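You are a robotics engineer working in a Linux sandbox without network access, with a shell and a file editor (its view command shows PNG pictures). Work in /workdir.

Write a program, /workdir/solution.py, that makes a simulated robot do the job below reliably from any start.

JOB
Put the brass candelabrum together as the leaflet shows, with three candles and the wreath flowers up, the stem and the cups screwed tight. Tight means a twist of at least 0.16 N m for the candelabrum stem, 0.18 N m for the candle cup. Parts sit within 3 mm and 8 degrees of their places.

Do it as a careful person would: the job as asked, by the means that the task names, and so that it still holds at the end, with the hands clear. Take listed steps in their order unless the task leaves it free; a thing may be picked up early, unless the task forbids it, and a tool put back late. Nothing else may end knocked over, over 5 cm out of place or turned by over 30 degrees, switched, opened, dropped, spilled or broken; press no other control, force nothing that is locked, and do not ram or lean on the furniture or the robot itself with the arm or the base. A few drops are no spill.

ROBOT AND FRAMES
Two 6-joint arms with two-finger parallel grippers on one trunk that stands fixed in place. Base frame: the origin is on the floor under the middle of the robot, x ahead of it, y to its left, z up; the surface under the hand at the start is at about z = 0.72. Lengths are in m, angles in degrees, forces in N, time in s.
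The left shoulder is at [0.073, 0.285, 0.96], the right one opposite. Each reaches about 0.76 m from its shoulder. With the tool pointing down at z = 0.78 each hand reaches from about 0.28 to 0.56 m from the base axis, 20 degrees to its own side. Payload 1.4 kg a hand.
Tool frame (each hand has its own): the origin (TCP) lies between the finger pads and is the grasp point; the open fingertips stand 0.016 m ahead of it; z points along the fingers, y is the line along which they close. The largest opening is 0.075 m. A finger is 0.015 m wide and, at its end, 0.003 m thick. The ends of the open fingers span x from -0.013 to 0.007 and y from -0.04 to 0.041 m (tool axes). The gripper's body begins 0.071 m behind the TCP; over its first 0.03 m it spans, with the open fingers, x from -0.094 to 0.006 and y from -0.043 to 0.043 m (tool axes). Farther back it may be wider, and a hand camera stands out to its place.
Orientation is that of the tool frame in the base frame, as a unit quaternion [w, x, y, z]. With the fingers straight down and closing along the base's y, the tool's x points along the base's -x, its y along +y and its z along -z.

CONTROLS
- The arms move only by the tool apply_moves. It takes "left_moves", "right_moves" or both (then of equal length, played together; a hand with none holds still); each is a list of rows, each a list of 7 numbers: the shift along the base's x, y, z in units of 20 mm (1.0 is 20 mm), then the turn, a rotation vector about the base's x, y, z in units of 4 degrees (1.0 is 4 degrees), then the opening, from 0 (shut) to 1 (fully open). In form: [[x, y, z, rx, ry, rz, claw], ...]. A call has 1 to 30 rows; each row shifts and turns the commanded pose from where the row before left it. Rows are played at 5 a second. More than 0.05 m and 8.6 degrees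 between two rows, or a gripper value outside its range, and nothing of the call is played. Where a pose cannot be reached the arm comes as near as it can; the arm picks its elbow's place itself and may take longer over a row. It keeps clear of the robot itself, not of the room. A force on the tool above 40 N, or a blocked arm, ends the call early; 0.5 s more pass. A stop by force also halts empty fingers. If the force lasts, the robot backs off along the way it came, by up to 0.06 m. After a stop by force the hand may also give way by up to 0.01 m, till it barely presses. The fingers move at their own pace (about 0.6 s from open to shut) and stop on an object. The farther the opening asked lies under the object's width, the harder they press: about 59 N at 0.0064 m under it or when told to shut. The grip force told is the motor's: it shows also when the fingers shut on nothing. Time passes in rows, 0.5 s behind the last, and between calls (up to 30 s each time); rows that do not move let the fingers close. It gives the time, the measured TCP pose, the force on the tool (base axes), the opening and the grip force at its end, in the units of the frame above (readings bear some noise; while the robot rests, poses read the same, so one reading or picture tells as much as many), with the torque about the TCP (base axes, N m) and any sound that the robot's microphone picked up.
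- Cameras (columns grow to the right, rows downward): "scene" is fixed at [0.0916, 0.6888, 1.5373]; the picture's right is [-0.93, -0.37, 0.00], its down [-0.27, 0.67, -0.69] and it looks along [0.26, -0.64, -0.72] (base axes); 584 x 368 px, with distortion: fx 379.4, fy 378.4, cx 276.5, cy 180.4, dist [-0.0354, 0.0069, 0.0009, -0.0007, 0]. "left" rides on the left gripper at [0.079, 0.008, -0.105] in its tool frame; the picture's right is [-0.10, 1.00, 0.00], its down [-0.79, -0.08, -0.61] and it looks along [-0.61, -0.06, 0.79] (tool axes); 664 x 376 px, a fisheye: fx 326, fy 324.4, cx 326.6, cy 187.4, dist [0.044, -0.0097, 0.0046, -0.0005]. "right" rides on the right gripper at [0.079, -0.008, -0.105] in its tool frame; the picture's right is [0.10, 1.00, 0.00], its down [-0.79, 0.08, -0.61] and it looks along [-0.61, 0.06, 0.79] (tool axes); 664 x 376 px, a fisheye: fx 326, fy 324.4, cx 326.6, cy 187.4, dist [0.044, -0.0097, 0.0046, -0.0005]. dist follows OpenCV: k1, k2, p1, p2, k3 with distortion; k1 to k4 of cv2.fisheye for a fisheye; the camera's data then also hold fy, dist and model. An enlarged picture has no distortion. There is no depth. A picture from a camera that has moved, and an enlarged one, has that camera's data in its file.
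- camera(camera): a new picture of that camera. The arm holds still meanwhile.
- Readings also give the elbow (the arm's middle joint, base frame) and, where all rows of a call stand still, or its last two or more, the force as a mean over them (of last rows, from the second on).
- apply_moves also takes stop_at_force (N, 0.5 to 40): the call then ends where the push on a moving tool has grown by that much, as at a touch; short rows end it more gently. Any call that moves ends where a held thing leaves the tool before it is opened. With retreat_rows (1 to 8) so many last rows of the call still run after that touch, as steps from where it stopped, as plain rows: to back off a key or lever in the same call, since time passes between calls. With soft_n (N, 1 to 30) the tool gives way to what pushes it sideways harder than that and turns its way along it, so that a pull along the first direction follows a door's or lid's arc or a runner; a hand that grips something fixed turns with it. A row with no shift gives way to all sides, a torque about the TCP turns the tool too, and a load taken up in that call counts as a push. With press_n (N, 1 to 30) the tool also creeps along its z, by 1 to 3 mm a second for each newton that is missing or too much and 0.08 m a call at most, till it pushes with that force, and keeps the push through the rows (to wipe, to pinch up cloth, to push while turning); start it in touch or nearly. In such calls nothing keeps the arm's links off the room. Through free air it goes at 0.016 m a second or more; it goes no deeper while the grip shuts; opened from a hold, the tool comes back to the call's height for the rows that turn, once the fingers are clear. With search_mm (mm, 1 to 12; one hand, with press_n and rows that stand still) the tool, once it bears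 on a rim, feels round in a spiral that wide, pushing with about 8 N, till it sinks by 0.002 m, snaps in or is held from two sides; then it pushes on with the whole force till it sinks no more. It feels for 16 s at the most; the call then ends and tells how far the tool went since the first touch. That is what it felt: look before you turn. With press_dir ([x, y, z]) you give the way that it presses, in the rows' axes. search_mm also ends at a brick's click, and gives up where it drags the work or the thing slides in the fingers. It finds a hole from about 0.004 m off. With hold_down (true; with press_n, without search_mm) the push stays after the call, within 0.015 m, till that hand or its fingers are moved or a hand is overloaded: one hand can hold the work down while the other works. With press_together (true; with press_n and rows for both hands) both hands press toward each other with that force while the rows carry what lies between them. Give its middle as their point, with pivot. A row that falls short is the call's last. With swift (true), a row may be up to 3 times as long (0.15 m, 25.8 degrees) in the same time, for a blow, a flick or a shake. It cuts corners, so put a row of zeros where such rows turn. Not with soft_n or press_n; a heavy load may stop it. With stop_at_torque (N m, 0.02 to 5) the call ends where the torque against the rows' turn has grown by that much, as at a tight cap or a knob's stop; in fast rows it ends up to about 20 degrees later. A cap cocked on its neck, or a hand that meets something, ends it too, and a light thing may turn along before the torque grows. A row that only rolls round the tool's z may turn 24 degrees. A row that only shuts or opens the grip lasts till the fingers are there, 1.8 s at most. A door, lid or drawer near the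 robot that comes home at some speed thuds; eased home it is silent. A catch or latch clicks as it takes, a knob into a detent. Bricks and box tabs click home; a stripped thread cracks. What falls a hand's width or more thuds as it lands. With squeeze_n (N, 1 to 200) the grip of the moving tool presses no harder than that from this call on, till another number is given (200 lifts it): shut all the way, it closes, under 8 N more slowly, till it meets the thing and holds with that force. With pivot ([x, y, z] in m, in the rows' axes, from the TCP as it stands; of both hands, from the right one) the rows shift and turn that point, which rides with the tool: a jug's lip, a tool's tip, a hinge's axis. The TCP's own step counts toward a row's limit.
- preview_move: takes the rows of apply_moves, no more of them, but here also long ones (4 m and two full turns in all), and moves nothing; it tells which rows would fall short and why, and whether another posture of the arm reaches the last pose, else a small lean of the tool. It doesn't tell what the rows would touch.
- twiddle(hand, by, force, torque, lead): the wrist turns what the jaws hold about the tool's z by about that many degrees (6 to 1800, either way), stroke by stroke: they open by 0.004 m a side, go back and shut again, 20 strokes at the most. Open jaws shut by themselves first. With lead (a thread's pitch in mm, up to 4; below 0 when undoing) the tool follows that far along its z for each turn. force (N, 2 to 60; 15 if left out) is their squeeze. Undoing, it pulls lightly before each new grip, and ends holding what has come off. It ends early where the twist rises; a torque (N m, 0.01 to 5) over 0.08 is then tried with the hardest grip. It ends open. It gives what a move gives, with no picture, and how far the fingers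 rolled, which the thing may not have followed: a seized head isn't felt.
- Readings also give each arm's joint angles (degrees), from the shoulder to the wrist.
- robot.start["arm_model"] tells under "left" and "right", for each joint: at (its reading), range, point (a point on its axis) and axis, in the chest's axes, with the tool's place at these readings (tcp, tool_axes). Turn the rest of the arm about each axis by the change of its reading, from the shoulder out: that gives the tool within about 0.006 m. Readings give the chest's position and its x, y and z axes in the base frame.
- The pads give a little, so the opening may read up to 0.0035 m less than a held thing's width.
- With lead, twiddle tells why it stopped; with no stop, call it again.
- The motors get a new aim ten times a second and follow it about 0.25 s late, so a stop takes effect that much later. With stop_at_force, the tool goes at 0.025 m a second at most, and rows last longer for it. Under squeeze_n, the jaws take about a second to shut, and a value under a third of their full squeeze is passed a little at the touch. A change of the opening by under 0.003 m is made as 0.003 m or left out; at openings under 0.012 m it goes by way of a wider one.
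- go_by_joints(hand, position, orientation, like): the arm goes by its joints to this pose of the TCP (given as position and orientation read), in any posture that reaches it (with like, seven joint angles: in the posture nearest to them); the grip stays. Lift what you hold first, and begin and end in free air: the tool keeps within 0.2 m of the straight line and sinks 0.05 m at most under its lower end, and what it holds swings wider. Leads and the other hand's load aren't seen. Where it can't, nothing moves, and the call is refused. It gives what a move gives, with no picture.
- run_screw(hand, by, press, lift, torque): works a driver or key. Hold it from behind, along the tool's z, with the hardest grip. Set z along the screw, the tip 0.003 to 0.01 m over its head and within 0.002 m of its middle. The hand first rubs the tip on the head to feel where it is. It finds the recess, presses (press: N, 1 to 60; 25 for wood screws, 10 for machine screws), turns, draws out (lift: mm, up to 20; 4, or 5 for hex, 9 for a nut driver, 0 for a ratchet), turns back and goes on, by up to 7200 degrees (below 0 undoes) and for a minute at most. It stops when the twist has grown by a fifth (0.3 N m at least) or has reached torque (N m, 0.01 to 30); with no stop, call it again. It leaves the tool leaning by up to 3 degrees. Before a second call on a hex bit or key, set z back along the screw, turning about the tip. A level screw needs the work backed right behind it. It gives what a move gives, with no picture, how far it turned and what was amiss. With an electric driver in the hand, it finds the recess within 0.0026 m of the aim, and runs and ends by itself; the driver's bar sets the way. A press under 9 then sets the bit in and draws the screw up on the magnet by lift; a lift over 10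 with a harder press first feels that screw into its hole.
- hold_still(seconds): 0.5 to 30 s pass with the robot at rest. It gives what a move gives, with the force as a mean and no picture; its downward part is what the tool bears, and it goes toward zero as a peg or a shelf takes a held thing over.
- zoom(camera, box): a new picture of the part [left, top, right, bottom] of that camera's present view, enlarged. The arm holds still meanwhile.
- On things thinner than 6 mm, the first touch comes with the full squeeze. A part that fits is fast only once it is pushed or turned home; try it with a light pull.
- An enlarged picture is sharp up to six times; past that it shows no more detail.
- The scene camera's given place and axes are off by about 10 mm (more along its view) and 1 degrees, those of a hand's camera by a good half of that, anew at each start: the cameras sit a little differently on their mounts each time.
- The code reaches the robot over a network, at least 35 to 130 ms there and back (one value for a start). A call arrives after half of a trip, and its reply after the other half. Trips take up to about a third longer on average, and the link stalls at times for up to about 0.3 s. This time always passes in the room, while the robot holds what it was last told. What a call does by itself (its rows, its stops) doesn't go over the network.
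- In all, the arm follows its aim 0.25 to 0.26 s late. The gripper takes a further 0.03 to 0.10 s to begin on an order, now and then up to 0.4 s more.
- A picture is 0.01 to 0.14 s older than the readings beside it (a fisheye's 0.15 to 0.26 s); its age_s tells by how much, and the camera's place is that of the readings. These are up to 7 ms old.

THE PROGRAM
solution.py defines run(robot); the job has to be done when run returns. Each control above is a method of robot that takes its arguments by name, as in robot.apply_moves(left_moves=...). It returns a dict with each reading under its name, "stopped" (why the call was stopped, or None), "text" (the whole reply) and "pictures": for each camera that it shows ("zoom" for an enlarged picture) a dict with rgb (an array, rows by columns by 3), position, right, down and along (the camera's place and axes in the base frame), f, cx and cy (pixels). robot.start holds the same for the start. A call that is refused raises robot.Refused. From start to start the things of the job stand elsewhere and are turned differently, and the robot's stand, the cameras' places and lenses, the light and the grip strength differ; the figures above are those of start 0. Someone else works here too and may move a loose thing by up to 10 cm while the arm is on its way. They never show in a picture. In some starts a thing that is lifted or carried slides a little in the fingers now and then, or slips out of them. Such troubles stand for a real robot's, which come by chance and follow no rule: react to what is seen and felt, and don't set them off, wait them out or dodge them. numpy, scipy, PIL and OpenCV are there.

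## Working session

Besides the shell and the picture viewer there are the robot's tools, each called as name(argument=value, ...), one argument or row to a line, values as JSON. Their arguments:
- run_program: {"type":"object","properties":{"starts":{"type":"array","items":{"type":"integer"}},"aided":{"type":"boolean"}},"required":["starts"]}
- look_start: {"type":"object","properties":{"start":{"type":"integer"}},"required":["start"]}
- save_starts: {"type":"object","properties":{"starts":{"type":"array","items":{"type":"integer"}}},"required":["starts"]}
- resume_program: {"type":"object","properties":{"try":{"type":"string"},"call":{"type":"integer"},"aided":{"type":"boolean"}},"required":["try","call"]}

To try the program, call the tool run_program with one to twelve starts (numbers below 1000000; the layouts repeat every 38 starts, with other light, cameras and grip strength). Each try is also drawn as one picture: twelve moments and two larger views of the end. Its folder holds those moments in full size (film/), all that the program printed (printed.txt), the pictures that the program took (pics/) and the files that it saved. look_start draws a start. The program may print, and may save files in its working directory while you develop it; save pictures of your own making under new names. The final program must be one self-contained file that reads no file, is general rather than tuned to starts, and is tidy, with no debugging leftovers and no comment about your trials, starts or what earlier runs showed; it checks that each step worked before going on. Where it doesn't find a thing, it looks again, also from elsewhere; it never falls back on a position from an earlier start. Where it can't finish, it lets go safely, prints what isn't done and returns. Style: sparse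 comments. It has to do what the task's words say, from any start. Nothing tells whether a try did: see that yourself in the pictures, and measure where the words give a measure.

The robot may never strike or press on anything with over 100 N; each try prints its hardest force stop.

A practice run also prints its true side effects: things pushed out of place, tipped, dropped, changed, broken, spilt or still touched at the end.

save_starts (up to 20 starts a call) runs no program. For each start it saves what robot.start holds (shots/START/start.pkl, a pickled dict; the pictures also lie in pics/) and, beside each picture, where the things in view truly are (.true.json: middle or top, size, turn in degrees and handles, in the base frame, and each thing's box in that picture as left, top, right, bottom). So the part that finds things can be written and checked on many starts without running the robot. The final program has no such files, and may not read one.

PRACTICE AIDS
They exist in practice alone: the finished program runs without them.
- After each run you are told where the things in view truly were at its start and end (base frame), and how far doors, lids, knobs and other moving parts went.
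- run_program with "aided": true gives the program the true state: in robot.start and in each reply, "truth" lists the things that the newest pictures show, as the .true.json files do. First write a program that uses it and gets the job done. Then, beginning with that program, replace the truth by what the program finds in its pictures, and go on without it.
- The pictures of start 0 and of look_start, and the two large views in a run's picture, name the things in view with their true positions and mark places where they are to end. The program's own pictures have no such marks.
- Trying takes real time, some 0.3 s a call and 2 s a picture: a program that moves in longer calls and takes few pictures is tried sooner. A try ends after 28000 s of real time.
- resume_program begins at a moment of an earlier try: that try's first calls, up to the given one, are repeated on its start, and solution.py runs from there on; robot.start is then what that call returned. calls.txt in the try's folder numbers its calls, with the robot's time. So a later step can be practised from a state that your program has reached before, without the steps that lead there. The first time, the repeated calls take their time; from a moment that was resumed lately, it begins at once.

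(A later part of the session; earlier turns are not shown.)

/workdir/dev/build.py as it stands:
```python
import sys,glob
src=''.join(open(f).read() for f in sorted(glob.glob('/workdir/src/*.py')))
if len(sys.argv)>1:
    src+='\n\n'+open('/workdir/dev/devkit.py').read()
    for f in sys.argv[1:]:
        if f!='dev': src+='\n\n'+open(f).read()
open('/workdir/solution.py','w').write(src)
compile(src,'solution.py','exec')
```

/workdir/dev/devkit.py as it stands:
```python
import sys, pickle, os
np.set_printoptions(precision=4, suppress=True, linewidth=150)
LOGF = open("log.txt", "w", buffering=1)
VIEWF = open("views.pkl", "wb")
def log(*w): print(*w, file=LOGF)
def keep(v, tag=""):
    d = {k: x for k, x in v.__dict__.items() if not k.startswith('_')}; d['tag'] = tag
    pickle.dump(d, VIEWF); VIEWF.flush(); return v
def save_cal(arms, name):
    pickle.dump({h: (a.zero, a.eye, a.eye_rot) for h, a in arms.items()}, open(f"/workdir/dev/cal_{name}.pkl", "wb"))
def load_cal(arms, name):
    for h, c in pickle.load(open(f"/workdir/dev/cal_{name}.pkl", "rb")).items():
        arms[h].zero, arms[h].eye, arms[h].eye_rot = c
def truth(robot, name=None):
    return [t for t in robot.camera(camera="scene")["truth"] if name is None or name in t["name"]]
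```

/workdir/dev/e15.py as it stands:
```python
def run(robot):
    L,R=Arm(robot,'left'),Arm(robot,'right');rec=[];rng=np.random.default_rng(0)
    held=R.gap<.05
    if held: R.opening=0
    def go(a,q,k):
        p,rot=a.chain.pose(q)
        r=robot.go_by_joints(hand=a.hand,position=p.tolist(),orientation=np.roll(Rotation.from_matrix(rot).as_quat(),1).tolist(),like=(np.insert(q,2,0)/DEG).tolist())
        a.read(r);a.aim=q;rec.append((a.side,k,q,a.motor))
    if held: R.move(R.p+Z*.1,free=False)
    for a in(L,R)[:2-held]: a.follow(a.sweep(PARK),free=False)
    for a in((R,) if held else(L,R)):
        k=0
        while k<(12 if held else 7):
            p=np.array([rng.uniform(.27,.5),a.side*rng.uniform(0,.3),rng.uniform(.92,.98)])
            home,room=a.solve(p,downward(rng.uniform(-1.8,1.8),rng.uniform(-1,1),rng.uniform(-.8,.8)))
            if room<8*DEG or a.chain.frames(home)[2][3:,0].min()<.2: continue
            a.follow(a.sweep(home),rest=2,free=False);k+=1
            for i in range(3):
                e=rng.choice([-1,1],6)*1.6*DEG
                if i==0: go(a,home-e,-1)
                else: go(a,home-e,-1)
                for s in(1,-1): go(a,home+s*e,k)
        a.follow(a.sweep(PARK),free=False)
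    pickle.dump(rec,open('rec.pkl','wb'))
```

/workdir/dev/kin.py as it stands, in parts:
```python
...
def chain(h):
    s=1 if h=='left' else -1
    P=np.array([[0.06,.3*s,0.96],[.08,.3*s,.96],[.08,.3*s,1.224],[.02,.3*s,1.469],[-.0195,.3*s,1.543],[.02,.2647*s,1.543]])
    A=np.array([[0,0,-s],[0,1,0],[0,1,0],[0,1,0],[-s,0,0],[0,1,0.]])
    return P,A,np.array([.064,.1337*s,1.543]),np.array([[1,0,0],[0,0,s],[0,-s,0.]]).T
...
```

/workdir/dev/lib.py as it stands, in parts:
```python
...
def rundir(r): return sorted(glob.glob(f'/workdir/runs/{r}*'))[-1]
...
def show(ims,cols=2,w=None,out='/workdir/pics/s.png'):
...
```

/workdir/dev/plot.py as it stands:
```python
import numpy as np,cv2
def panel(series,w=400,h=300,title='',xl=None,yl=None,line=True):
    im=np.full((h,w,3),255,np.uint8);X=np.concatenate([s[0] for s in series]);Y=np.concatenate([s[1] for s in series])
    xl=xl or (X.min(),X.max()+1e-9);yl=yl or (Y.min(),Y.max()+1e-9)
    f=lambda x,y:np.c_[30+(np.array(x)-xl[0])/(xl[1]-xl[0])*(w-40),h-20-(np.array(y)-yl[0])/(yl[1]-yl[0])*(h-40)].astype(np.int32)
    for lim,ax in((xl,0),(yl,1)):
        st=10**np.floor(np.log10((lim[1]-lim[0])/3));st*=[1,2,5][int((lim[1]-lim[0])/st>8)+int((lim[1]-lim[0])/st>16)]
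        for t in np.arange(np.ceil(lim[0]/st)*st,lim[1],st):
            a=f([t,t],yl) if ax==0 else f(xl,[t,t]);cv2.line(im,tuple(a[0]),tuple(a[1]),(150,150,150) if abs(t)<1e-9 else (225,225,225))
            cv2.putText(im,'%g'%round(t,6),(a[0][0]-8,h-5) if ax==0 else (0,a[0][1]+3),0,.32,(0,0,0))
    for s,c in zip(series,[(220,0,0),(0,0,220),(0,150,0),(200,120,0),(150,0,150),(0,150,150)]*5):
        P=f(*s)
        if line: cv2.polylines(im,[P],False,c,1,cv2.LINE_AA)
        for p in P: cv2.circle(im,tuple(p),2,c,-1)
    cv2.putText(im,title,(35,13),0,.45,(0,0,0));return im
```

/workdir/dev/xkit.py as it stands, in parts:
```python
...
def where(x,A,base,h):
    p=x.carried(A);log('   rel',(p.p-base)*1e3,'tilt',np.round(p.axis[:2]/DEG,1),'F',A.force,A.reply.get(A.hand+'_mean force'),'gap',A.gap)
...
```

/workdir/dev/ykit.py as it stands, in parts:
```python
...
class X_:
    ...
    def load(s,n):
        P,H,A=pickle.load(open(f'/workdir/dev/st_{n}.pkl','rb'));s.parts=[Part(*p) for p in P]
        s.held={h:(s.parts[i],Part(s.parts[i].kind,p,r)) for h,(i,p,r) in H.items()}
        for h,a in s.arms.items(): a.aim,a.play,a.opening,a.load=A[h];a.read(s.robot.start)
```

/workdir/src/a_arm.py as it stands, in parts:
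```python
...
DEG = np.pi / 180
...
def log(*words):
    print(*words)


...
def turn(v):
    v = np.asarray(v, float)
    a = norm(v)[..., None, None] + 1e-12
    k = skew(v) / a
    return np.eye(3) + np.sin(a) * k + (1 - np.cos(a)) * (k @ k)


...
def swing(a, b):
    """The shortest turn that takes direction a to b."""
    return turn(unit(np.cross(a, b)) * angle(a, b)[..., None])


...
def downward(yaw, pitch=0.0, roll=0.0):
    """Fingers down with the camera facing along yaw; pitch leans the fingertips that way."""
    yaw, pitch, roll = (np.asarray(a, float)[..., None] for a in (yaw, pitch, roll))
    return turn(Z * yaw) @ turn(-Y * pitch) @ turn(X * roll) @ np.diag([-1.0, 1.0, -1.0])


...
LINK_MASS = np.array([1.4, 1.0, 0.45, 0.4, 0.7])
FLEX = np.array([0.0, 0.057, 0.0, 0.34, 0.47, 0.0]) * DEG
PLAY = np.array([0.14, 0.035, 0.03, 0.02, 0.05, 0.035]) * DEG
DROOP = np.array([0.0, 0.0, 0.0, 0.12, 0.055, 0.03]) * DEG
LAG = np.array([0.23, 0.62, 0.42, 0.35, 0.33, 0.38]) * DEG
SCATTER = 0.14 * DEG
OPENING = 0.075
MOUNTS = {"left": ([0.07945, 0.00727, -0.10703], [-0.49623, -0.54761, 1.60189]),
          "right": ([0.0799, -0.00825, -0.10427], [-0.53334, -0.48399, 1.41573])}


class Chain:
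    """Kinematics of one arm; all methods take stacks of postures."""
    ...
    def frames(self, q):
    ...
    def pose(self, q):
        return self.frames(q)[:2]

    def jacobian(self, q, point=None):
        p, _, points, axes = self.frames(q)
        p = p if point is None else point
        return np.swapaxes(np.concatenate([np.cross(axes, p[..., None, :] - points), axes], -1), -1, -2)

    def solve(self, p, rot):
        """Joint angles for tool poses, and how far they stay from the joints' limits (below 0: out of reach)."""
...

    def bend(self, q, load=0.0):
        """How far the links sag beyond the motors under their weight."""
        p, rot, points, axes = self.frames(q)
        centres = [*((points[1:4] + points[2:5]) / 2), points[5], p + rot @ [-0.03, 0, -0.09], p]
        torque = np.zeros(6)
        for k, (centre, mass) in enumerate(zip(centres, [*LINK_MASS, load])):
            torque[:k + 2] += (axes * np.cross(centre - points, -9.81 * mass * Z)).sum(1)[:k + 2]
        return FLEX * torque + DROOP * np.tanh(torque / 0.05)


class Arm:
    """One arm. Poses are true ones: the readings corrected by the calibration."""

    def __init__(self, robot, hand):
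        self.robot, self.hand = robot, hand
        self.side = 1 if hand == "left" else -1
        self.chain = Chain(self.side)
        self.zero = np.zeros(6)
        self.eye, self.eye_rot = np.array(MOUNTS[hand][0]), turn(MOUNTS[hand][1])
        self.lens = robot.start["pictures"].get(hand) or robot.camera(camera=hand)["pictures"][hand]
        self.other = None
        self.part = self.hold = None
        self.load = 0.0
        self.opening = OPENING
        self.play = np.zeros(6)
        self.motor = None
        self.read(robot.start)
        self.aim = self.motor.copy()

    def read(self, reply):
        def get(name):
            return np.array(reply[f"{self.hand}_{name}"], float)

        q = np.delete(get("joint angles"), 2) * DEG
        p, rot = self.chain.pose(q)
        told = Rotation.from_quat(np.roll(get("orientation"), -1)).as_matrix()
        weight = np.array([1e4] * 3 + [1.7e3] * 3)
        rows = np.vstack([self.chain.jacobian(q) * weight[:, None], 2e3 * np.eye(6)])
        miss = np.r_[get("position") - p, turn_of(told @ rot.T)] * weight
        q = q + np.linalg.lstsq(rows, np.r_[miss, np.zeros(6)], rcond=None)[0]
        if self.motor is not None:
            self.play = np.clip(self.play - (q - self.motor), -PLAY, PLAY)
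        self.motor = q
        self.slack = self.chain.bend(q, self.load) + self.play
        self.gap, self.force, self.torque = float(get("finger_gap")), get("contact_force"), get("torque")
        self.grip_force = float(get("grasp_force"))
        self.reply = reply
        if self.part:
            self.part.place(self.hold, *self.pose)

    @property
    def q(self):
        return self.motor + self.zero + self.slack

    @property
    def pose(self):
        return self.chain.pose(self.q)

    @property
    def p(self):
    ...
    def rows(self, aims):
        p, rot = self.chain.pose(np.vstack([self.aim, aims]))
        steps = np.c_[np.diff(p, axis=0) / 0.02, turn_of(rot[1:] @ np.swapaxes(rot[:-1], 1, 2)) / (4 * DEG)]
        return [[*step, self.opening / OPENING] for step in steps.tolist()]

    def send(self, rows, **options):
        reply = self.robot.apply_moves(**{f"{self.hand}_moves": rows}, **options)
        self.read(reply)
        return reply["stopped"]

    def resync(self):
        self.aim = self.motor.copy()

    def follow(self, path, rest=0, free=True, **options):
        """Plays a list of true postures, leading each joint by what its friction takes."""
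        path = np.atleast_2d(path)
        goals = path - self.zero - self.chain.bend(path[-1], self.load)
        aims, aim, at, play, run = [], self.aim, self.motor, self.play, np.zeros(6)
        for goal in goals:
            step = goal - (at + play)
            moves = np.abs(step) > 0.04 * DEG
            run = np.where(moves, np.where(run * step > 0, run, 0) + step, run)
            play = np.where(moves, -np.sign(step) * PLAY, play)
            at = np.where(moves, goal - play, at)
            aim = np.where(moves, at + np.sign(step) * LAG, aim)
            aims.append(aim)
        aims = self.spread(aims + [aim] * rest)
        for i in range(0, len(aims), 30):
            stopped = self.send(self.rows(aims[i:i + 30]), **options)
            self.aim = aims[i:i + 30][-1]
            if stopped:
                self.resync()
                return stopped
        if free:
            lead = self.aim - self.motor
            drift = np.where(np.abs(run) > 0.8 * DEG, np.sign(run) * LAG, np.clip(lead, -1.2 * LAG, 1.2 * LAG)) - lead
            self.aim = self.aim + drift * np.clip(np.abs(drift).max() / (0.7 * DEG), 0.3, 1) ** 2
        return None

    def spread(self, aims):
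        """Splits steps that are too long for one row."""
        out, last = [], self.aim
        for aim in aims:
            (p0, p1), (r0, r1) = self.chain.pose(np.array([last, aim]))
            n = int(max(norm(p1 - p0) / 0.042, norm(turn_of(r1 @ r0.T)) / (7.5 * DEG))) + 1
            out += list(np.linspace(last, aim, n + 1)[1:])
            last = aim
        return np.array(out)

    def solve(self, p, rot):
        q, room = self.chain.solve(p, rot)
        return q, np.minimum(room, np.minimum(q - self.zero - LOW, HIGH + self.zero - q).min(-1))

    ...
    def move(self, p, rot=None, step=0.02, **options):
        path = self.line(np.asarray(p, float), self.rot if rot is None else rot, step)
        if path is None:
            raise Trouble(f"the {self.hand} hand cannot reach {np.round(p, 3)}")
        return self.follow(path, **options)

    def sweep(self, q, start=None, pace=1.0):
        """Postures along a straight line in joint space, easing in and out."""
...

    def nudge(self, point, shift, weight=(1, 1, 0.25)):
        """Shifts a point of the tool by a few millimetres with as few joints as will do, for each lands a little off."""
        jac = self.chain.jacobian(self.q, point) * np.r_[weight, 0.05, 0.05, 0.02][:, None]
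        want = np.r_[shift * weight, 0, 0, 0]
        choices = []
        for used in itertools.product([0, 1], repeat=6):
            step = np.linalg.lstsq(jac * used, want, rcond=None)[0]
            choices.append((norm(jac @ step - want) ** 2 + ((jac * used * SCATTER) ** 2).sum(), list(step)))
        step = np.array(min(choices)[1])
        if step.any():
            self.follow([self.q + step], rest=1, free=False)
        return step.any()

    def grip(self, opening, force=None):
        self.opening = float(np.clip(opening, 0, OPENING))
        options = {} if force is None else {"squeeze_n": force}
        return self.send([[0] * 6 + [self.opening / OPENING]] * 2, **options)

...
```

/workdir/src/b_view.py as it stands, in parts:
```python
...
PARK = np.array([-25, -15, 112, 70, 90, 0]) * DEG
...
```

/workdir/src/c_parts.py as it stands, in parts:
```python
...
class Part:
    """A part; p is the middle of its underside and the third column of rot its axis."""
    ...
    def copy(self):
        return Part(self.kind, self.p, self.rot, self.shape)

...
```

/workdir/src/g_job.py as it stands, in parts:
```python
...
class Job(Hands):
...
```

run_program(
  starts=[1,2,3],
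)

```text
start 1: the program ran to its end; ended at 184 s after 145 calls; force stops 0; side effects: none; picture: runs/034_start1/film.png
truly, at the start (base frame, m): candelabrum foot middle [0.232, 0.021, 0.738], turned 5.0 degrees; box wreath middle [0.407, 0.115, 0.73], turned -168.0 degrees; cross arm middle [0.447, 0.319, 0.771], turned -17.0 degrees; drip pan middle [0.406, -0.298, 0.726], turned -157.0 degrees; table candle middle [0.498, -0.189, 0.783], turned -82.0 degrees; drip pan middle [0.236, -0.103, 0.726], turned 114.0 degrees; table candle middle [0.508, -0.263, 0.783], turned -82.0 degrees; drip pan middle [0.241, -0.301, 0.726], turned -116.0 degrees; table candle middle [0.519, -0.337, 0.783], turned -82.0 degrees; candelabrum stem middle [0.278, 0.26, 0.734], turned 150.0 degrees; candle cup middle [0.226, -0.218, 0.734], turned -113.0 degrees; candle cup middle [0.232, -0.409, 0.734], turned 61.0 degrees; candle cup middle [0.456, -0.412, 0.734], turned -166.0 degrees; drip pan board middle [0.31, -0.295, 0.731], turned -90.0 degrees; candle block middle [0.508, -0.263, 0.733], turned -82.0 degrees; rattle leaflet middle [0.671, -0.26, 0.853], turned 90.0 degrees
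truly, at the end (base frame, m): candelabrum foot middle [0.232, 0.021, 0.738], turned 5.0 degrees; box wreath middle [0.407, 0.115, 0.73], turned -168.0 degrees; cross arm middle [0.447, 0.319, 0.771], turned -17.0 degrees; drip pan middle [0.406, -0.298, 0.726], turned -157.0 degrees; table candle middle [0.498, -0.189, 0.783], turned -82.0 degrees; drip pan middle [0.236, -0.103, 0.726], turned 114.0 degrees; table candle middle [0.508, -0.263, 0.783], turned -82.0 degrees; drip pan middle [0.241, -0.301, 0.726], turned -116.0 degrees; table candle middle [0.519, -0.337, 0.783], turned -82.0 degrees; candelabrum stem middle [0.278, 0.26, 0.734], turned 150.0 degrees; candle cup middle [0.226, -0.218, 0.734], turned -113.0 degrees; candle cup middle [0.232, -0.409, 0.734], turned 61.0 degrees; candle cup middle [0.456, -0.412, 0.734], turned -166.0 degrees; grooved post middle [0.32, 0.52, 0.784], turned 0.0 degrees; grooved post middle [0.32, 0.58, 0.784], turned 90.0 degrees; drip pan board middle [0.31, -0.295, 0.731], turned -90.0 degrees

start 2: the program ran to its end; ended at 180 s after 145 calls; force stops 0; side effects: none; picture: runs/034_start2/film.png
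truly, at the start (base frame, m): candelabrum foot middle [0.332, -0.065, 0.738], turned 34.0 degrees; box wreath middle [0.286, 0.179, 0.73], turned 93.0 degrees; cross arm middle [0.398, 0.378, 0.771], turned 0.0 degrees; drip pan middle [0.483, -0.061, 0.726], turned 171.0 degrees; table candle middle [0.475, -0.253, 0.783], turned -88.0 degrees; drip pan middle [0.21, -0.381, 0.726], turned 106.0 degrees; table candle middle [0.477, -0.328, 0.783], turned -88.0 degrees; drip pan middle [0.301, -0.34, 0.734], turned -81.0 degrees; table candle middle [0.479, -0.403, 0.783], turned -88.0 degrees; candelabrum stem middle [0.426, 0.233, 0.734], turned 156.0 degrees; candle cup middle [0.363, -0.449, 0.734], turned -59.0 degrees; candle cup middle [0.377, -0.268, 0.734], turned 133.0 degrees; candle cup middle [0.485, -0.171, 0.734], turned -96.0 degrees; drip pan board middle [0.31, -0.295, 0.731], turned -90.0 degrees; candle block middle [0.477, -0.328, 0.733], turned -88.0 degrees; branch stand middle [0.398, 0.378, 0.759], turned -90.0 degrees
truly, at the end (base frame, m): candelabrum foot middle [0.332, -0.065, 0.738], turned 34.0 degrees; box wreath middle [0.286, 0.179, 0.73], turned 93.0 degrees; cross arm middle [0.398, 0.378, 0.771], turned 0.0 degrees; drip pan middle [0.483, -0.061, 0.726], turned 171.0 degrees; table candle middle [0.475, -0.253, 0.783], turned -88.0 degrees; drip pan middle [0.21, -0.381, 0.726], turned 106.0 degrees; table candle middle [0.477, -0.328, 0.783], turned -88.0 degrees; drip pan middle [0.301, -0.34, 0.734], turned -81.0 degrees; table candle middle [0.479, -0.403, 0.783], turned -88.0 degrees; candelabrum stem middle [0.426, 0.233, 0.734], turned 156.0 degrees; candle cup middle [0.363, -0.449, 0.734], turned -59.0 degrees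; candle cup middle [0.377, -0.268, 0.734], turned 133.0 degrees; candle cup middle [0.485, -0.171, 0.734], turned -96.0 degrees; grooved post middle [0.32, 0.52, 0.784], turned 0.0 degrees; drip pan board middle [0.31, -0.295, 0.731], turned -90.0 degrees; grooved post middle [0.32, 0.58, 0.784], turned 90.0 degrees

start 3: the program ran to its end; ended at 183 s after 145 calls; force stops 0; side effects: none; picture: runs/034_start3/film.png
truly, at the start (base frame, m): candelabrum foot middle [0.461, -0.03, 0.738], turned 102.0 degrees; box wreath middle [0.381, 0.2, 0.73], turned 115.0 degrees; cross arm middle [0.406, 0.358, 0.771], turned 1.0 degrees; drip pan middle [0.275, -0.039, 0.726], turned -60.0 degrees; table candle middle [0.535, -0.236, 0.783], turned -88.0 degrees; drip pan middle [0.404, -0.334, 0.726], turned 104.0 degrees; table candle middle [0.537, -0.311, 0.783], turned -88.0 degrees; drip pan middle [0.567, -0.471, 0.726], turned 43.0 degrees; table candle middle [0.539, -0.386, 0.783], turned -88.0 degrees; candelabrum stem middle [0.581, 0.016, 0.734], turned -74.0 degrees; candle cup middle [0.42, -0.152, 0.734], turned -18.0 degrees; candle cup middle [0.428, -0.467, 0.734], turned -113.0 degrees; candle cup middle [0.306, -0.152, 0.734], turned -158.0 degrees; drip pan board middle [0.359, -0.303, 0.731], turned -124.0 degrees; candle block middle [0.537, -0.311, 0.733], turned -88.0 degrees; branch stand middle [0.406, 0.358, 0.759], turned -89.0 degrees
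truly, at the end (base frame, m): candelabrum foot middle [0.461, -0.03, 0.738], turned 102.0 degrees; box wreath middle [0.381, 0.2, 0.73], turned 115.0 degrees; cross arm middle [0.406, 0.358, 0.771], turned 1.0 degrees; drip pan middle [0.275, -0.039, 0.726], turned -60.0 degrees; table candle middle [0.535, -0.236, 0.783], turned -88.0 degrees; drip pan middle [0.404, -0.334, 0.726], turned 104.0 degrees; table candle middle [0.537, -0.311, 0.783], turned -88.0 degrees; drip pan middle [0.567, -0.471, 0.726], turned 43.0 degrees; table candle middle [0.539, -0.386, 0.783], turned -88.0 degrees; candelabrum stem middle [0.581, 0.016, 0.734], turned -74.0 degrees; candle cup middle [0.42, -0.152, 0.734], turned -18.0 degrees; candle cup middle [0.428, -0.467, 0.734], turned -113.0 degrees; candle cup middle [0.306, -0.152, 0.734], turned -158.0 degrees; grooved post middle [0.37, 0.52, 0.784], turned 0.0 degrees; drip pan board middle [0.359, -0.303, 0.731], turned -124.0 degrees; branch stand middle [0.406, 0.358, 0.759], turned -89.0 degrees
```

```bash
cd /workdir && sed -i 's/held=R.gap<.05/held=L.gap<.05/; s/if held: R.opening=0/if held: L.opening=0/; s/if held: R.move(R.p+Z\*.1,free=False)/if held: L.move(L.p+Z*.1,free=False)/; s/for a in(L,R)\[:2-held\]: a.follow/for a in(R,L)[:2-held]: a.follow/; s/for a in((R,) if held/for a in((L,) if held/' dev/e15.py && python3 dev/build.py dev/e15.py
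```

```text
(no output)
```

resume_program(
  try="019_start1",
  call=48,
)

```text
start 1: the program ran to its end; ended at 239 s after 128 calls; force stops 0; side effects: candle stem is still touched; picture: runs/035_start1/film.png
truly, at the start (base frame, m): candelabrum foot middle [0.232, 0.021, 0.738], turned 5.0 degrees; box wreath middle [0.407, 0.115, 0.73], turned -168.0 degrees; cross arm middle [0.447, 0.319, 0.771], turned -17.0 degrees; drip pan middle [0.406, -0.298, 0.726], turned -157.0 degrees; table candle middle [0.498, -0.189, 0.783], turned -82.0 degrees; drip pan middle [0.236, -0.103, 0.726], turned 114.0 degrees; table candle middle [0.508, -0.263, 0.783], turned -82.0 degrees; drip pan middle [0.241, -0.301, 0.726], turned -116.0 degrees; table candle middle [0.519, -0.337, 0.783], turned -82.0 degrees; candelabrum stem middle [0.278, 0.26, 0.734], turned 150.0 degrees; candle cup middle [0.226, -0.218, 0.734], turned -113.0 degrees; candle cup middle [0.232, -0.409, 0.734], turned 61.0 degrees; candle cup middle [0.456, -0.412, 0.734], turned -166.0 degrees; drip pan board middle [0.31, -0.295, 0.731], turned -90.0 degrees; candle block middle [0.508, -0.263, 0.733], turned -82.0 degrees; rattle leaflet middle [0.671, -0.26, 0.853], turned 90.0 degrees
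truly, at the end (base frame, m): candelabrum foot middle [0.327, -0.018, 0.738], turned 4.0 degrees; box wreath middle [0.407, 0.115, 0.73], turned -168.0 degrees; cross arm middle [0.447, 0.319, 0.771], turned -17.0 degrees; drip pan middle [0.406, -0.298, 0.726], turned -157.0 degrees; table candle middle [0.498, -0.189, 0.783], turned -82.0 degrees; drip pan middle [0.236, -0.103, 0.726], turned 114.0 degrees; table candle middle [0.508, -0.263, 0.783], turned -82.0 degrees; drip pan middle [0.241, -0.301, 0.726], turned -116.0 degrees; table candle middle [0.519, -0.337, 0.783], turned -82.0 degrees; candelabrum stem middle [0.237, 0.382, 1.001], turned 64.0 degrees; candle cup middle [0.226, -0.218, 0.734], turned -113.0 degrees; candle cup middle [0.232, -0.409, 0.734], turned 61.0 degrees; candle cup middle [0.456, -0.412, 0.734], turned -166.0 degrees; drip pan board middle [0.31, -0.295, 0.731], turned -90.0 degrees; side pane middle [0.422, 0.538, 0.775], turned -90.0 degrees; grooved post middle [0.32, 0.64, 0.784], turned 180.0 degrees
```

```bash
cd /workdir && cat > /tmp/a.py <<'E'
exec(open('/workdir/dev/lib.py').read());exec(open('/workdir/dev/plot.py').read())
np.set_printoptions(precision=3)
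def grav(c,q,load=0):
    p,rot,points,axes=c.frames(q);centres=[*((points[1:4]+points[2:5])/2),points[5],p+rot@[-.03,0,-.09],p];t=np.zeros(6)
    for k,(ce,m) in enumerate(zip(centres,[*LINK_MASS,load])): t[:k+2]+=(axes*np.cross(ce-points,-9.81*m*Z)).sum(1)[:k+2]
    return t
def table(d,load=0):
    rec=pickle.load(open(d+'/rec.pkl','rb'));out=[]
    for side,k in sorted({r[:2] for r in rec if r[1]>0}):
        R=[r for r in rec if r[:2]==(side,k)];A=np.array([r[2] for r in R]);E=A-np.array([r[3] for r in R]);S=np.sign(A-A.mean(0));c=Chain(side);q=A.mean(0)
        p,rot=c.pose(q);out.append((side,(E*S).mean(0)/DEG,-E.mean(0)/DEG,grav(c,q,load),c.jacobian(q,p+rot@[.008,0,-.005])[2]*-9.81))
    return [np.array(a) for a in zip(*out)]
T=[table(d) for d in sorted(glob.glob('/workdir/runs/034*'))]+[table(rundir('035'),.28)]
ims=[]
for j in range(6): ims.append(panel([(np.abs(t[3][:,j])+1e-3*np.random.rand(len(t[0])),t[1][:,j]) for t in T],title=f'lag j{j} vs |grav|',line=False,h=250,w=270))
for j in range(6): ims.append(panel([(t[3][:,j]+1e-3*np.random.rand(len(t[0])),t[2][:,j]) for t in T[:3]],title=f'centre j{j} vs grav',line=False,h=250,w=270))
t=T[3]
for j in range(6):
    ims.append(panel([(t[4][:,j]+1e-3*np.random.rand(len(t[0])),t[2][:,j])],title=f'centre j{j} vs load torque/kg',line=False,h=250,w=270))
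    if j: print(j,'m/K deg',(t[4][:,j]@t[2][:,j])/(t[4][:,j]@t[4][:,j]),'K if .28',.28/DEG/((t[4][:,j]@t[2][:,j])/(t[4][:,j]@t[4][:,j])))
for j in range(6):
    x=np.concatenate([np.abs(t[3][:,j]) for t in T]);y=np.concatenate([t[1][:,j] for t in T]);f=np.linalg.lstsq(np.c_[x,1+0*x],y,rcond=None)[0];print(j,f,(y-f[0]*x-f[1]).std(),[[round((t[1][:,j]-f[0]*np.abs(t[3][:,j])-f[1])[t[0]==s].mean(),2) for s in(1,-1)] for t in T[:3]])
show(ims,6)
E
python3 /tmp/a.py | sed 's/np.float64//g'
```

```text
1 m/K deg 0.2390130424583389 K if .28 67.12109974692862
2 m/K deg 0.2148198142286089 K if .28 74.68034697483938
3 m/K deg 1.5361676442330152 K if .28 10.443403312060372
4 m/K deg 1.6905403414266031 K if .28 9.489757724518382
5 m/K deg 1.54280668931569 K if .28 10.398462992650638
0 [0.    0.274] 0.0465329107018952 [[(-0.03), (-0.01)], [(0.04), (-0.04)], [(0.05), (0.03)]]
1 [0.096 0.058] 0.07854931834593386 [[(-0.03), (0.02)], [(0.0), (0.04)], [(0.07), (0.06)]]
2 [ 0.131 -0.164] 0.10427809186872625 [[(0.03), (-0.05)], [(-0.03), (0.07)], [(-0.06), (0.02)]]
3 [0.126 0.279] 0.09707382432365366 [[(0.0), (-0.01)], [(0.01), (0.13)], [(-0.05), (-0.04)]]
4 [0.372 0.368] 0.06060604733534037 [[(-0.01), (-0.0)], [(0.03), (0.03)], [(-0.0), (-0.03)]]
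5 [-0.242  0.382] 0.06276850233070856 [[(0.06), (-0.02)], [(-0.01), (-0.04)], [(0.03), (-0.03)]]
```

View /workdir/pics/s.png

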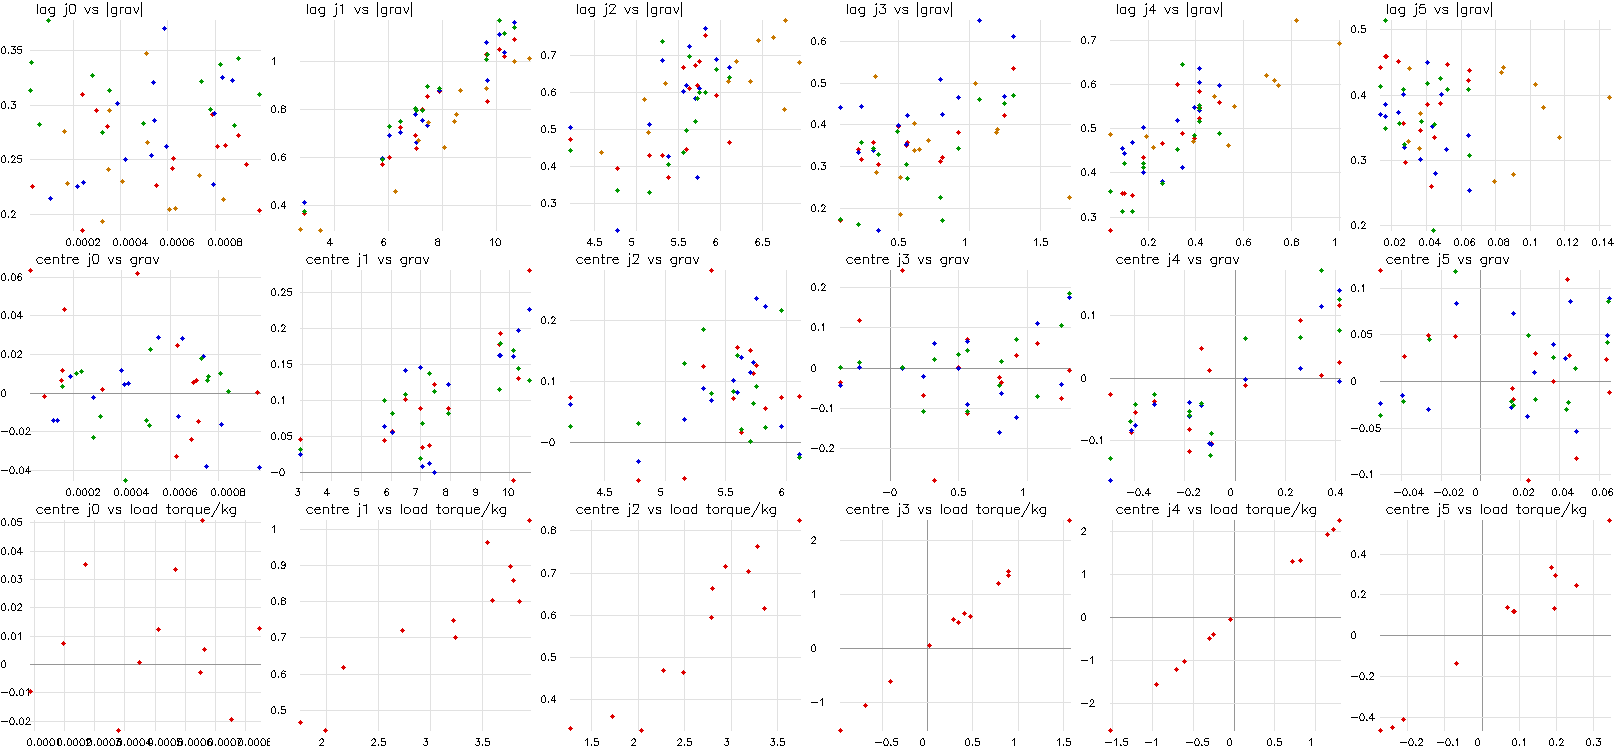

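```bash
cd /workdir
python3 - <<'E'
s=open('/workdir/src/a_arm.py').read()
s=s.replace('''LAG = np.array([0.23, 0.62, 0.42, 0.35, 0.33, 0.38]) * DEG
SCATTER = 0.14 * DEG
''','''STIFFNESS = np.array([80, 80, 80, 10, 10, 10])
SAG = np.array([0.0, 0.015, 0.015, 0.0, 0.2, 0.0]) * DEG
LAG = np.array([0.25, 0.05, 0.0, 0.27, 0.36, 0.36]) * DEG
LAG_PER_LOAD = np.array([0.0, 0.094, 0.094, 0.12, 0.35, 0.0]) * DEG
SCATTER = 0.2 * DEG
''')
a=s.index('    def bend(self, q, load=0.0):');b=s.index('class Arm:')
s=s[:a]+'''    def torque(self, q, point, force):
        """The joint torques from a force at a point given in the tool's frame."""
        p, rot, points, axes = self.frames(q)
        return (axes * np.cross((p + rot @ point)[..., None, :] - points, force)).sum(-1)

    def weight(self, q):
        """The joint torques from the arm's own weight."""
        p, rot, points, axes = self.frames(q)
        centres = [(points[..., k, :] + points[..., k + 1, :]) / 2 for k in (1, 2, 3)] + [points[..., 5, :], p + rot @ [-0.03, 0, -0.09]]
        return sum((axes * np.cross(centre[..., None, :] - points, -9.81 * mass * Z)).sum(-1) * (np.arange(6) < k + 2)
                   for k, (centre, mass) in enumerate(zip(centres, LINK_MASS)))


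def bend(torque):
    """How far the links give beyond the motors."""
    return FLEX * torque + DROOP * np.tanh(torque / 0.05)


'''+s[b:]
s=s.replace('''        self.load = 0.0
        self.opening = OPENING
''','''        self.push = np.zeros(3)
        self.opening = OPENING
''')
s=s.replace('''        self.read(robot.start)
        self.aim = self.motor.copy()
''','''        self.read(robot.start)
        self.resync()
''')
s=s.replace("self.slack = self.chain.bend(q, self.load) + self.play","self.slack = bend(self.chain.weight(q) + self.burden(q)) + self.play")
s=s.replace('''    @property
    def q(self):''','''    def burden(self, q):
        """The joint torques from the held part's weight and from what the hand pushes on."""
        if self.hold is None:
            return self.chain.torque(q, np.zeros(3), -self.push)
        mass, height = MASSES[self.hold.kind]
        return self.chain.torque(q, self.hold.at(height), -9.81 * mass * Z) + self.chain.torque(q, self.hold.p, -self.push)

    @property
    def q(self):''')
a=s.index('    def resync(self):');b=s.index('    def spread(self, aims):')
s=s[:a]+'''    def resync(self):
        self.aim, self.doubt = self.motor.copy(), np.full(6, SCATTER ** 2)

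    def follow(self, path, rest=0, free=True, push=(0, 0, 0), **options):
        """Plays true postures, leading each joint by what its friction, its load and a push at the end take.

        After a move in free air the belief about the commanded posture is corrected by where the joints landed.
        """
        path = np.atleast_2d(path)
        before, self.push = self.burden(path), np.array(push, float)
        burden = before + (self.burden(path) - before) * np.linspace(0, 1, len(path) + 1)[1:, None]
        torque = self.chain.weight(path) + burden
        goals = path - self.zero - bend(torque)
        gives, lags = burden / STIFFNESS + SAG * (torque - burden), LAG + LAG_PER_LOAD * np.abs(torque)
        aims, at, play, way = [], self.motor, self.play, np.zeros(6)
        for goal, give, lag in zip(goals, gives, lags):
            step = goal - (at + play)
            moves = np.abs(step) > np.where(step * way > 0, 0, 0.1 * DEG)
            way = np.where(moves, np.sign(step), way)
            play = np.where(moves, -way * PLAY, play)
            at = np.where(moves, goal - play, at)
            aims.append(at - give + way * lag)
        moved = np.abs(at - self.motor) > 2 * SCATTER
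        aims = self.spread(aims + aims[-1:] * rest)
        for i in range(0, len(aims), 30):
            stopped = self.send(self.rows(aims[i:i + 30]), **options)
            self.aim, self.doubt = aims[i:i + 30][-1], self.doubt + (0.07 * DEG) ** 2
            if stopped:
                self.resync()
                return stopped
        if free:
            miss = self.motor - at
            self.doubt = np.maximum(self.doubt, miss ** 2 / 2 - 2 * SCATTER ** 2)
            gain = (moved | (np.abs(miss) > 2 * SCATTER)) * self.doubt / (self.doubt + SCATTER ** 2)
            self.aim, self.doubt = self.aim + gain * miss, self.doubt * (1 - gain)
        return None

'''+s[b:]
a=s.index('    def nudge(');b=s.index('    def grip(self')
s=s[:a]+s[b:]
s=s.replace('''OPENING = 0.075
''','''OPENING = 0.075
MASSES = {"foot": (0.85, 0.006), "stem": (0.275, 0.04), "wreath": (0.02, 0.01), "cross": (0.25, -0.01), "pan": (0.04, 0.003),
          "cup": (0.07, 0.014), "candle": (0.04, 0.05)}
''')
open('/workdir/src/a_arm.py','w').write(s)
E
cat > dev/e16.py <<'E'
def run(robot):
    job=Job(robot);L,R=job.arms;load_cal(dict(left=L,right=R),'0.1489');rng=np.random.default_rng(0)
    L.opening=0;L.hold=Part('stem',[-.0226,-.0007,.027],swing(Z,np.array([.7535,.008,-.657])));L.part=Part('stem',[0,0,0]);L.read(robot.start)
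    p0,r0=L.pose;L.move(p0+Z*.08,r0);E=[]
    for k in range(14):
        t=p0+Z*.06+rng.normal(0,.01,3);r=turn(Z*rng.normal(0,.3))@r0
        L.move(t+Z*.03,r,rest=1);a=L.p-t-Z*.03
        L.move(t+Z*.006,r,step=.008,rest=1);b=L.p-t-Z*.006
        L.move(t,r,step=.0012,rest=1);c=L.p-t
        L.move(t-Z*.006,r,step=.0012,rest=1,free=False);d=L.p-t+Z*.006
        E.append([a,b,c,d])
    E=np.array(E)*1e3;log(E.mean(0));log(E.std(0))
    E=[];R.follow(R.sweep(PARK));p0=np.array([.36,-.25,.86]);r0=downward(0);R.follow(R.sweep(R.solve(p0,r0)[0]));L=R
    for k in range(14):
        t=p0+Z*.06+rng.normal(0,.01,3);r=turn(Z*rng.normal(0,.3))@r0
        L.move(t+Z*.03,r,rest=1);a=L.p-t-Z*.03
        L.move(t+Z*.006,r,step=.008,rest=1);b=L.p-t-Z*.006
        L.move(t,r,step=.0012,rest=1);c=L.p-t
        L.move(t-Z*.006,r,step=.0012,rest=1,free=False);d=L.p-t+Z*.006
        E.append([a,b,c,d])
    E=np.array(E)*1e3;log(E.mean(0));log(E.std(0))
E
python3 dev/build.py dev/e16.py
```

```text
(no output)
```

resume_program(
  try="019_start1",
  call=48,
)

```text
start 1: the program crashed; ended at 98 s after 15 calls; force stops 0; side effects: candle stem is still touched; picture: runs/036_start1/film.png
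truly, at the start (base frame, m): candelabrum foot middle [0.232, 0.021, 0.738], turned 5.0 degrees; box wreath middle [0.407, 0.115, 0.73], turned -168.0 degrees; cross arm middle [0.447, 0.319, 0.771], turned -17.0 degrees; drip pan middle [0.406, -0.298, 0.726], turned -157.0 degrees; table candle middle [0.498, -0.189, 0.783], turned -82.0 degrees; drip pan middle [0.236, -0.103, 0.726], turned 114.0 degrees; table candle middle [0.508, -0.263, 0.783], turned -82.0 degrees; drip pan middle [0.241, -0.301, 0.726], turned -116.0 degrees; table candle middle [0.519, -0.337, 0.783], turned -82.0 degrees; candelabrum stem middle [0.278, 0.26, 0.734], turned 150.0 degrees; candle cup middle [0.226, -0.218, 0.734], turned -113.0 degrees; candle cup middle [0.232, -0.409, 0.734], turned 61.0 degrees; candle cup middle [0.456, -0.412, 0.734], turned -166.0 degrees; drip pan board middle [0.31, -0.295, 0.731], turned -90.0 degrees; candle block middle [0.508, -0.263, 0.733], turned -82.0 degrees; rattle leaflet middle [0.671, -0.26, 0.853], turned 90.0 degrees
truly, at the end (base frame, m): candelabrum foot middle [0.327, -0.018, 0.738], turned 4.0 degrees; box wreath middle [0.407, 0.115, 0.73], turned -168.0 degrees; cross arm middle [0.447, 0.319, 0.771], turned -17.0 degrees; drip pan middle [0.406, -0.298, 0.726], turned -157.0 degrees; table candle middle [0.498, -0.189, 0.783], turned -82.0 degrees; drip pan middle [0.236, -0.103, 0.726], turned 114.0 degrees; drip pan middle [0.241, -0.301, 0.726], turned -116.0 degrees; candelabrum stem middle [0.319, -0.031, 0.861], turned 60.0 degrees; candle cup middle [0.226, -0.218, 0.734], turned -113.0 degrees; candle cup middle [0.232, -0.409, 0.734], turned 61.0 degrees; drip pan board middle [0.31, -0.295, 0.731], turned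 -90.0 degrees; candle block middle [0.508, -0.263, 0.733], turned -82.0 degrees; rattle leaflet middle [0.671, -0.26, 0.853], turned 90.0 degrees; branch stand middle [0.447, 0.319, 0.759], turned -107.0 degrees; candelabrum leaflet middle [0.695, 0.197, 0.853], turned -97.0 degrees
Traceback (most recent call last):
  File "solution.py", line 1420, in run
    L.move(t+Z*.03,r,rest=1);a=L.p-t-Z*.03
    ~~~~~~^^^^^^^^^^^^^^^^^^
  File "solution.py", line 295, in move
    raise Trouble(f"the {self.hand} hand cannot reach {np.round(p, 3)}")
<run_path>.Trouble: the left hand cannot reach [ 0.306 -0.018  0.87 ]
```

```bash
cd /workdir && cat runs/036*/log.txt
```

```text
(no output)
```

```bash
cd /workdir && sed -i 's/rng.normal(0,.3)/rng.normal(0,.08)/; s/rng.normal(0,.01,3)/rng.normal(0,.005,3)/' dev/e16.py && python3 dev/build.py dev/e16.py
```

```text
(no output)
```

resume_program(
  try="019_start1",
  call=48,
)

```text
start 1: the program crashed; ended at 113 s after 27 calls; force stops 0; side effects: candle stem is still touched; picture: runs/037_start1/film.png
truly, at the start (base frame, m): candelabrum foot middle [0.232, 0.021, 0.738], turned 5.0 degrees; box wreath middle [0.407, 0.115, 0.73], turned -168.0 degrees; cross arm middle [0.447, 0.319, 0.771], turned -17.0 degrees; drip pan middle [0.406, -0.298, 0.726], turned -157.0 degrees; table candle middle [0.498, -0.189, 0.783], turned -82.0 degrees; drip pan middle [0.236, -0.103, 0.726], turned 114.0 degrees; table candle middle [0.508, -0.263, 0.783], turned -82.0 degrees; drip pan middle [0.241, -0.301, 0.726], turned -116.0 degrees; table candle middle [0.519, -0.337, 0.783], turned -82.0 degrees; candelabrum stem middle [0.278, 0.26, 0.734], turned 150.0 degrees; candle cup middle [0.226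, -0.218, 0.734], turned -113.0 degrees; candle cup middle [0.232, -0.409, 0.734], turned 61.0 degrees; candle cup middle [0.456, -0.412, 0.734], turned -166.0 degrees; drip pan board middle [0.31, -0.295, 0.731], turned -90.0 degrees; candle block middle [0.508, -0.263, 0.733], turned -82.0 degrees; rattle leaflet middle [0.671, -0.26, 0.853], turned 90.0 degrees
truly, at the end (base frame, m): candelabrum foot middle [0.327, -0.018, 0.738], turned 4.0 degrees; box wreath middle [0.407, 0.115, 0.73], turned -168.0 degrees; cross arm middle [0.447, 0.319, 0.771], turned -17.0 degrees; drip pan middle [0.406, -0.298, 0.726], turned -157.0 degrees; table candle middle [0.498, -0.189, 0.783], turned -82.0 degrees; drip pan middle [0.236, -0.103, 0.726], turned 114.0 degrees; drip pan middle [0.241, -0.301, 0.726], turned -116.0 degrees; candelabrum stem middle [0.325, -0.013, 0.864], turned 61.0 degrees; candle cup middle [0.226, -0.218, 0.734], turned -113.0 degrees; candle cup middle [0.232, -0.409, 0.734], turned 61.0 degrees; drip pan board middle [0.31, -0.295, 0.731], turned -90.0 degrees; candle block middle [0.508, -0.263, 0.733], turned -82.0 degrees; branch stand middle [0.447, 0.319, 0.759], turned -107.0 degrees; rattle leaflet middle [0.671, -0.26, 0.853], turned 90.0 degrees; candelabrum leaflet middle [0.695, 0.197, 0.853], turned -97.0 degrees
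Traceback (most recent call last):
  File "solution.py", line 1420, in run
    L.move(t+Z*.03,r,rest=1);a=L.p-t-Z*.03
    ~~~~~~^^^^^^^^^^^^^^^^^^
  File "solution.py", line 295, in move
    raise Trouble(f"the {self.hand} hand cannot reach {np.round(p, 3)}")
<run_path>.Trouble: the left hand cannot reach [ 0.334 -0.015  0.879]
```

```bash
cd /workdir && cat runs/037*/log.txt
```

```text
(no output)
```

```bash
cd /workdir && sed -i 's/    p0,r0=L.pose;L.move(p0+Z\*.08,r0);E=\[\]/    p0,r0=L.pose;L.move(p0+Z*.08,r0);E=[];p0,r0=np.array([.4,.15,.86]),downward(-.4,.8);L.follow(L.sweep(L.solve(p0+Z*.08,r0)[0]))/' dev/e16.py && python3 dev/build.py dev/e16.py
```

```text
(no output)
```

resume_program(
  try="019_start1",
  call=48,
)

```text
start 1: the program ran to its end; ended at 270 s after 118 calls; force stops 0; side effects: candle stem is still touched; picture: runs/038_start1/film.png
truly, at the start (base frame, m): candelabrum foot middle [0.232, 0.021, 0.738], turned 5.0 degrees; box wreath middle [0.407, 0.115, 0.73], turned -168.0 degrees; cross arm middle [0.447, 0.319, 0.771], turned -17.0 degrees; drip pan middle [0.406, -0.298, 0.726], turned -157.0 degrees; table candle middle [0.498, -0.189, 0.783], turned -82.0 degrees; drip pan middle [0.236, -0.103, 0.726], turned 114.0 degrees; table candle middle [0.508, -0.263, 0.783], turned -82.0 degrees; drip pan middle [0.241, -0.301, 0.726], turned -116.0 degrees; table candle middle [0.519, -0.337, 0.783], turned -82.0 degrees; candelabrum stem middle [0.278, 0.26, 0.734], turned 150.0 degrees; candle cup middle [0.226, -0.218, 0.734], turned -113.0 degrees; candle cup middle [0.232, -0.409, 0.734], turned 61.0 degrees; candle cup middle [0.456, -0.412, 0.734], turned -166.0 degrees; drip pan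 board middle [0.31, -0.295, 0.731], turned -90.0 degrees; candle block middle [0.508, -0.263, 0.733], turned -82.0 degrees; rattle leaflet middle [0.671, -0.26, 0.853], turned 90.0 degrees
truly, at the end (base frame, m): candelabrum foot middle [0.327, -0.018, 0.738], turned 4.0 degrees; box wreath middle [0.407, 0.115, 0.73], turned -168.0 degrees; cross arm middle [0.447, 0.319, 0.771], turned -17.0 degrees; drip pan middle [0.406, -0.298, 0.726], turned -157.0 degrees; table candle middle [0.498, -0.189, 0.783], turned -82.0 degrees; drip pan middle [0.236, -0.103, 0.726], turned 114.0 degrees; table candle middle [0.508, -0.263, 0.783], turned -82.0 degrees; drip pan middle [0.241, -0.301, 0.726], turned -116.0 degrees; table candle middle [0.519, -0.337, 0.783], turned -82.0 degrees; candelabrum stem middle [0.387, 0.16, 0.903], turned 85.0 degrees; candle cup middle [0.226, -0.218, 0.734], turned -113.0 degrees; candle cup middle [0.232, -0.409, 0.734], turned 61.0 degrees; candle cup middle [0.456, -0.412, 0.734], turned -166.0 degrees; drip pan board middle [0.31, -0.295, 0.731], turned -90.0 degrees; candle block middle [0.508, -0.263, 0.733], turned -82.0 degrees; branch stand middle [0.447, 0.319, 0.759], turned -107.0 degrees
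```

```bash
cd /workdir && cat runs/038*/log.txt
```

```text
[[ 0.6307 -0.2162  0.8298]
 [-1.0208  0.213  -1.1905]
 [-0.3715 -0.0008 -0.6846]
 [ 0.1366 -0.3583 -0.367 ]]
[[1.1755 1.3625 1.7322]
 [0.8714 0.7229 0.9674]
 [0.7088 0.7897 1.0387]
 [0.8105 0.43   0.8009]]
[[ 1.02    0.3899  1.1881]
 [-0.5667  0.1345 -0.937 ]
 [-0.3012  0.2521 -0.681 ]
 [ 0.1047  0.343   0.0916]]
[[1.4225 1.154  1.8859]
 [0.781  0.6694 1.5698]
 [0.6505 0.3981 1.075 ]
 [1.0568 0.4949 1.4862]]
```

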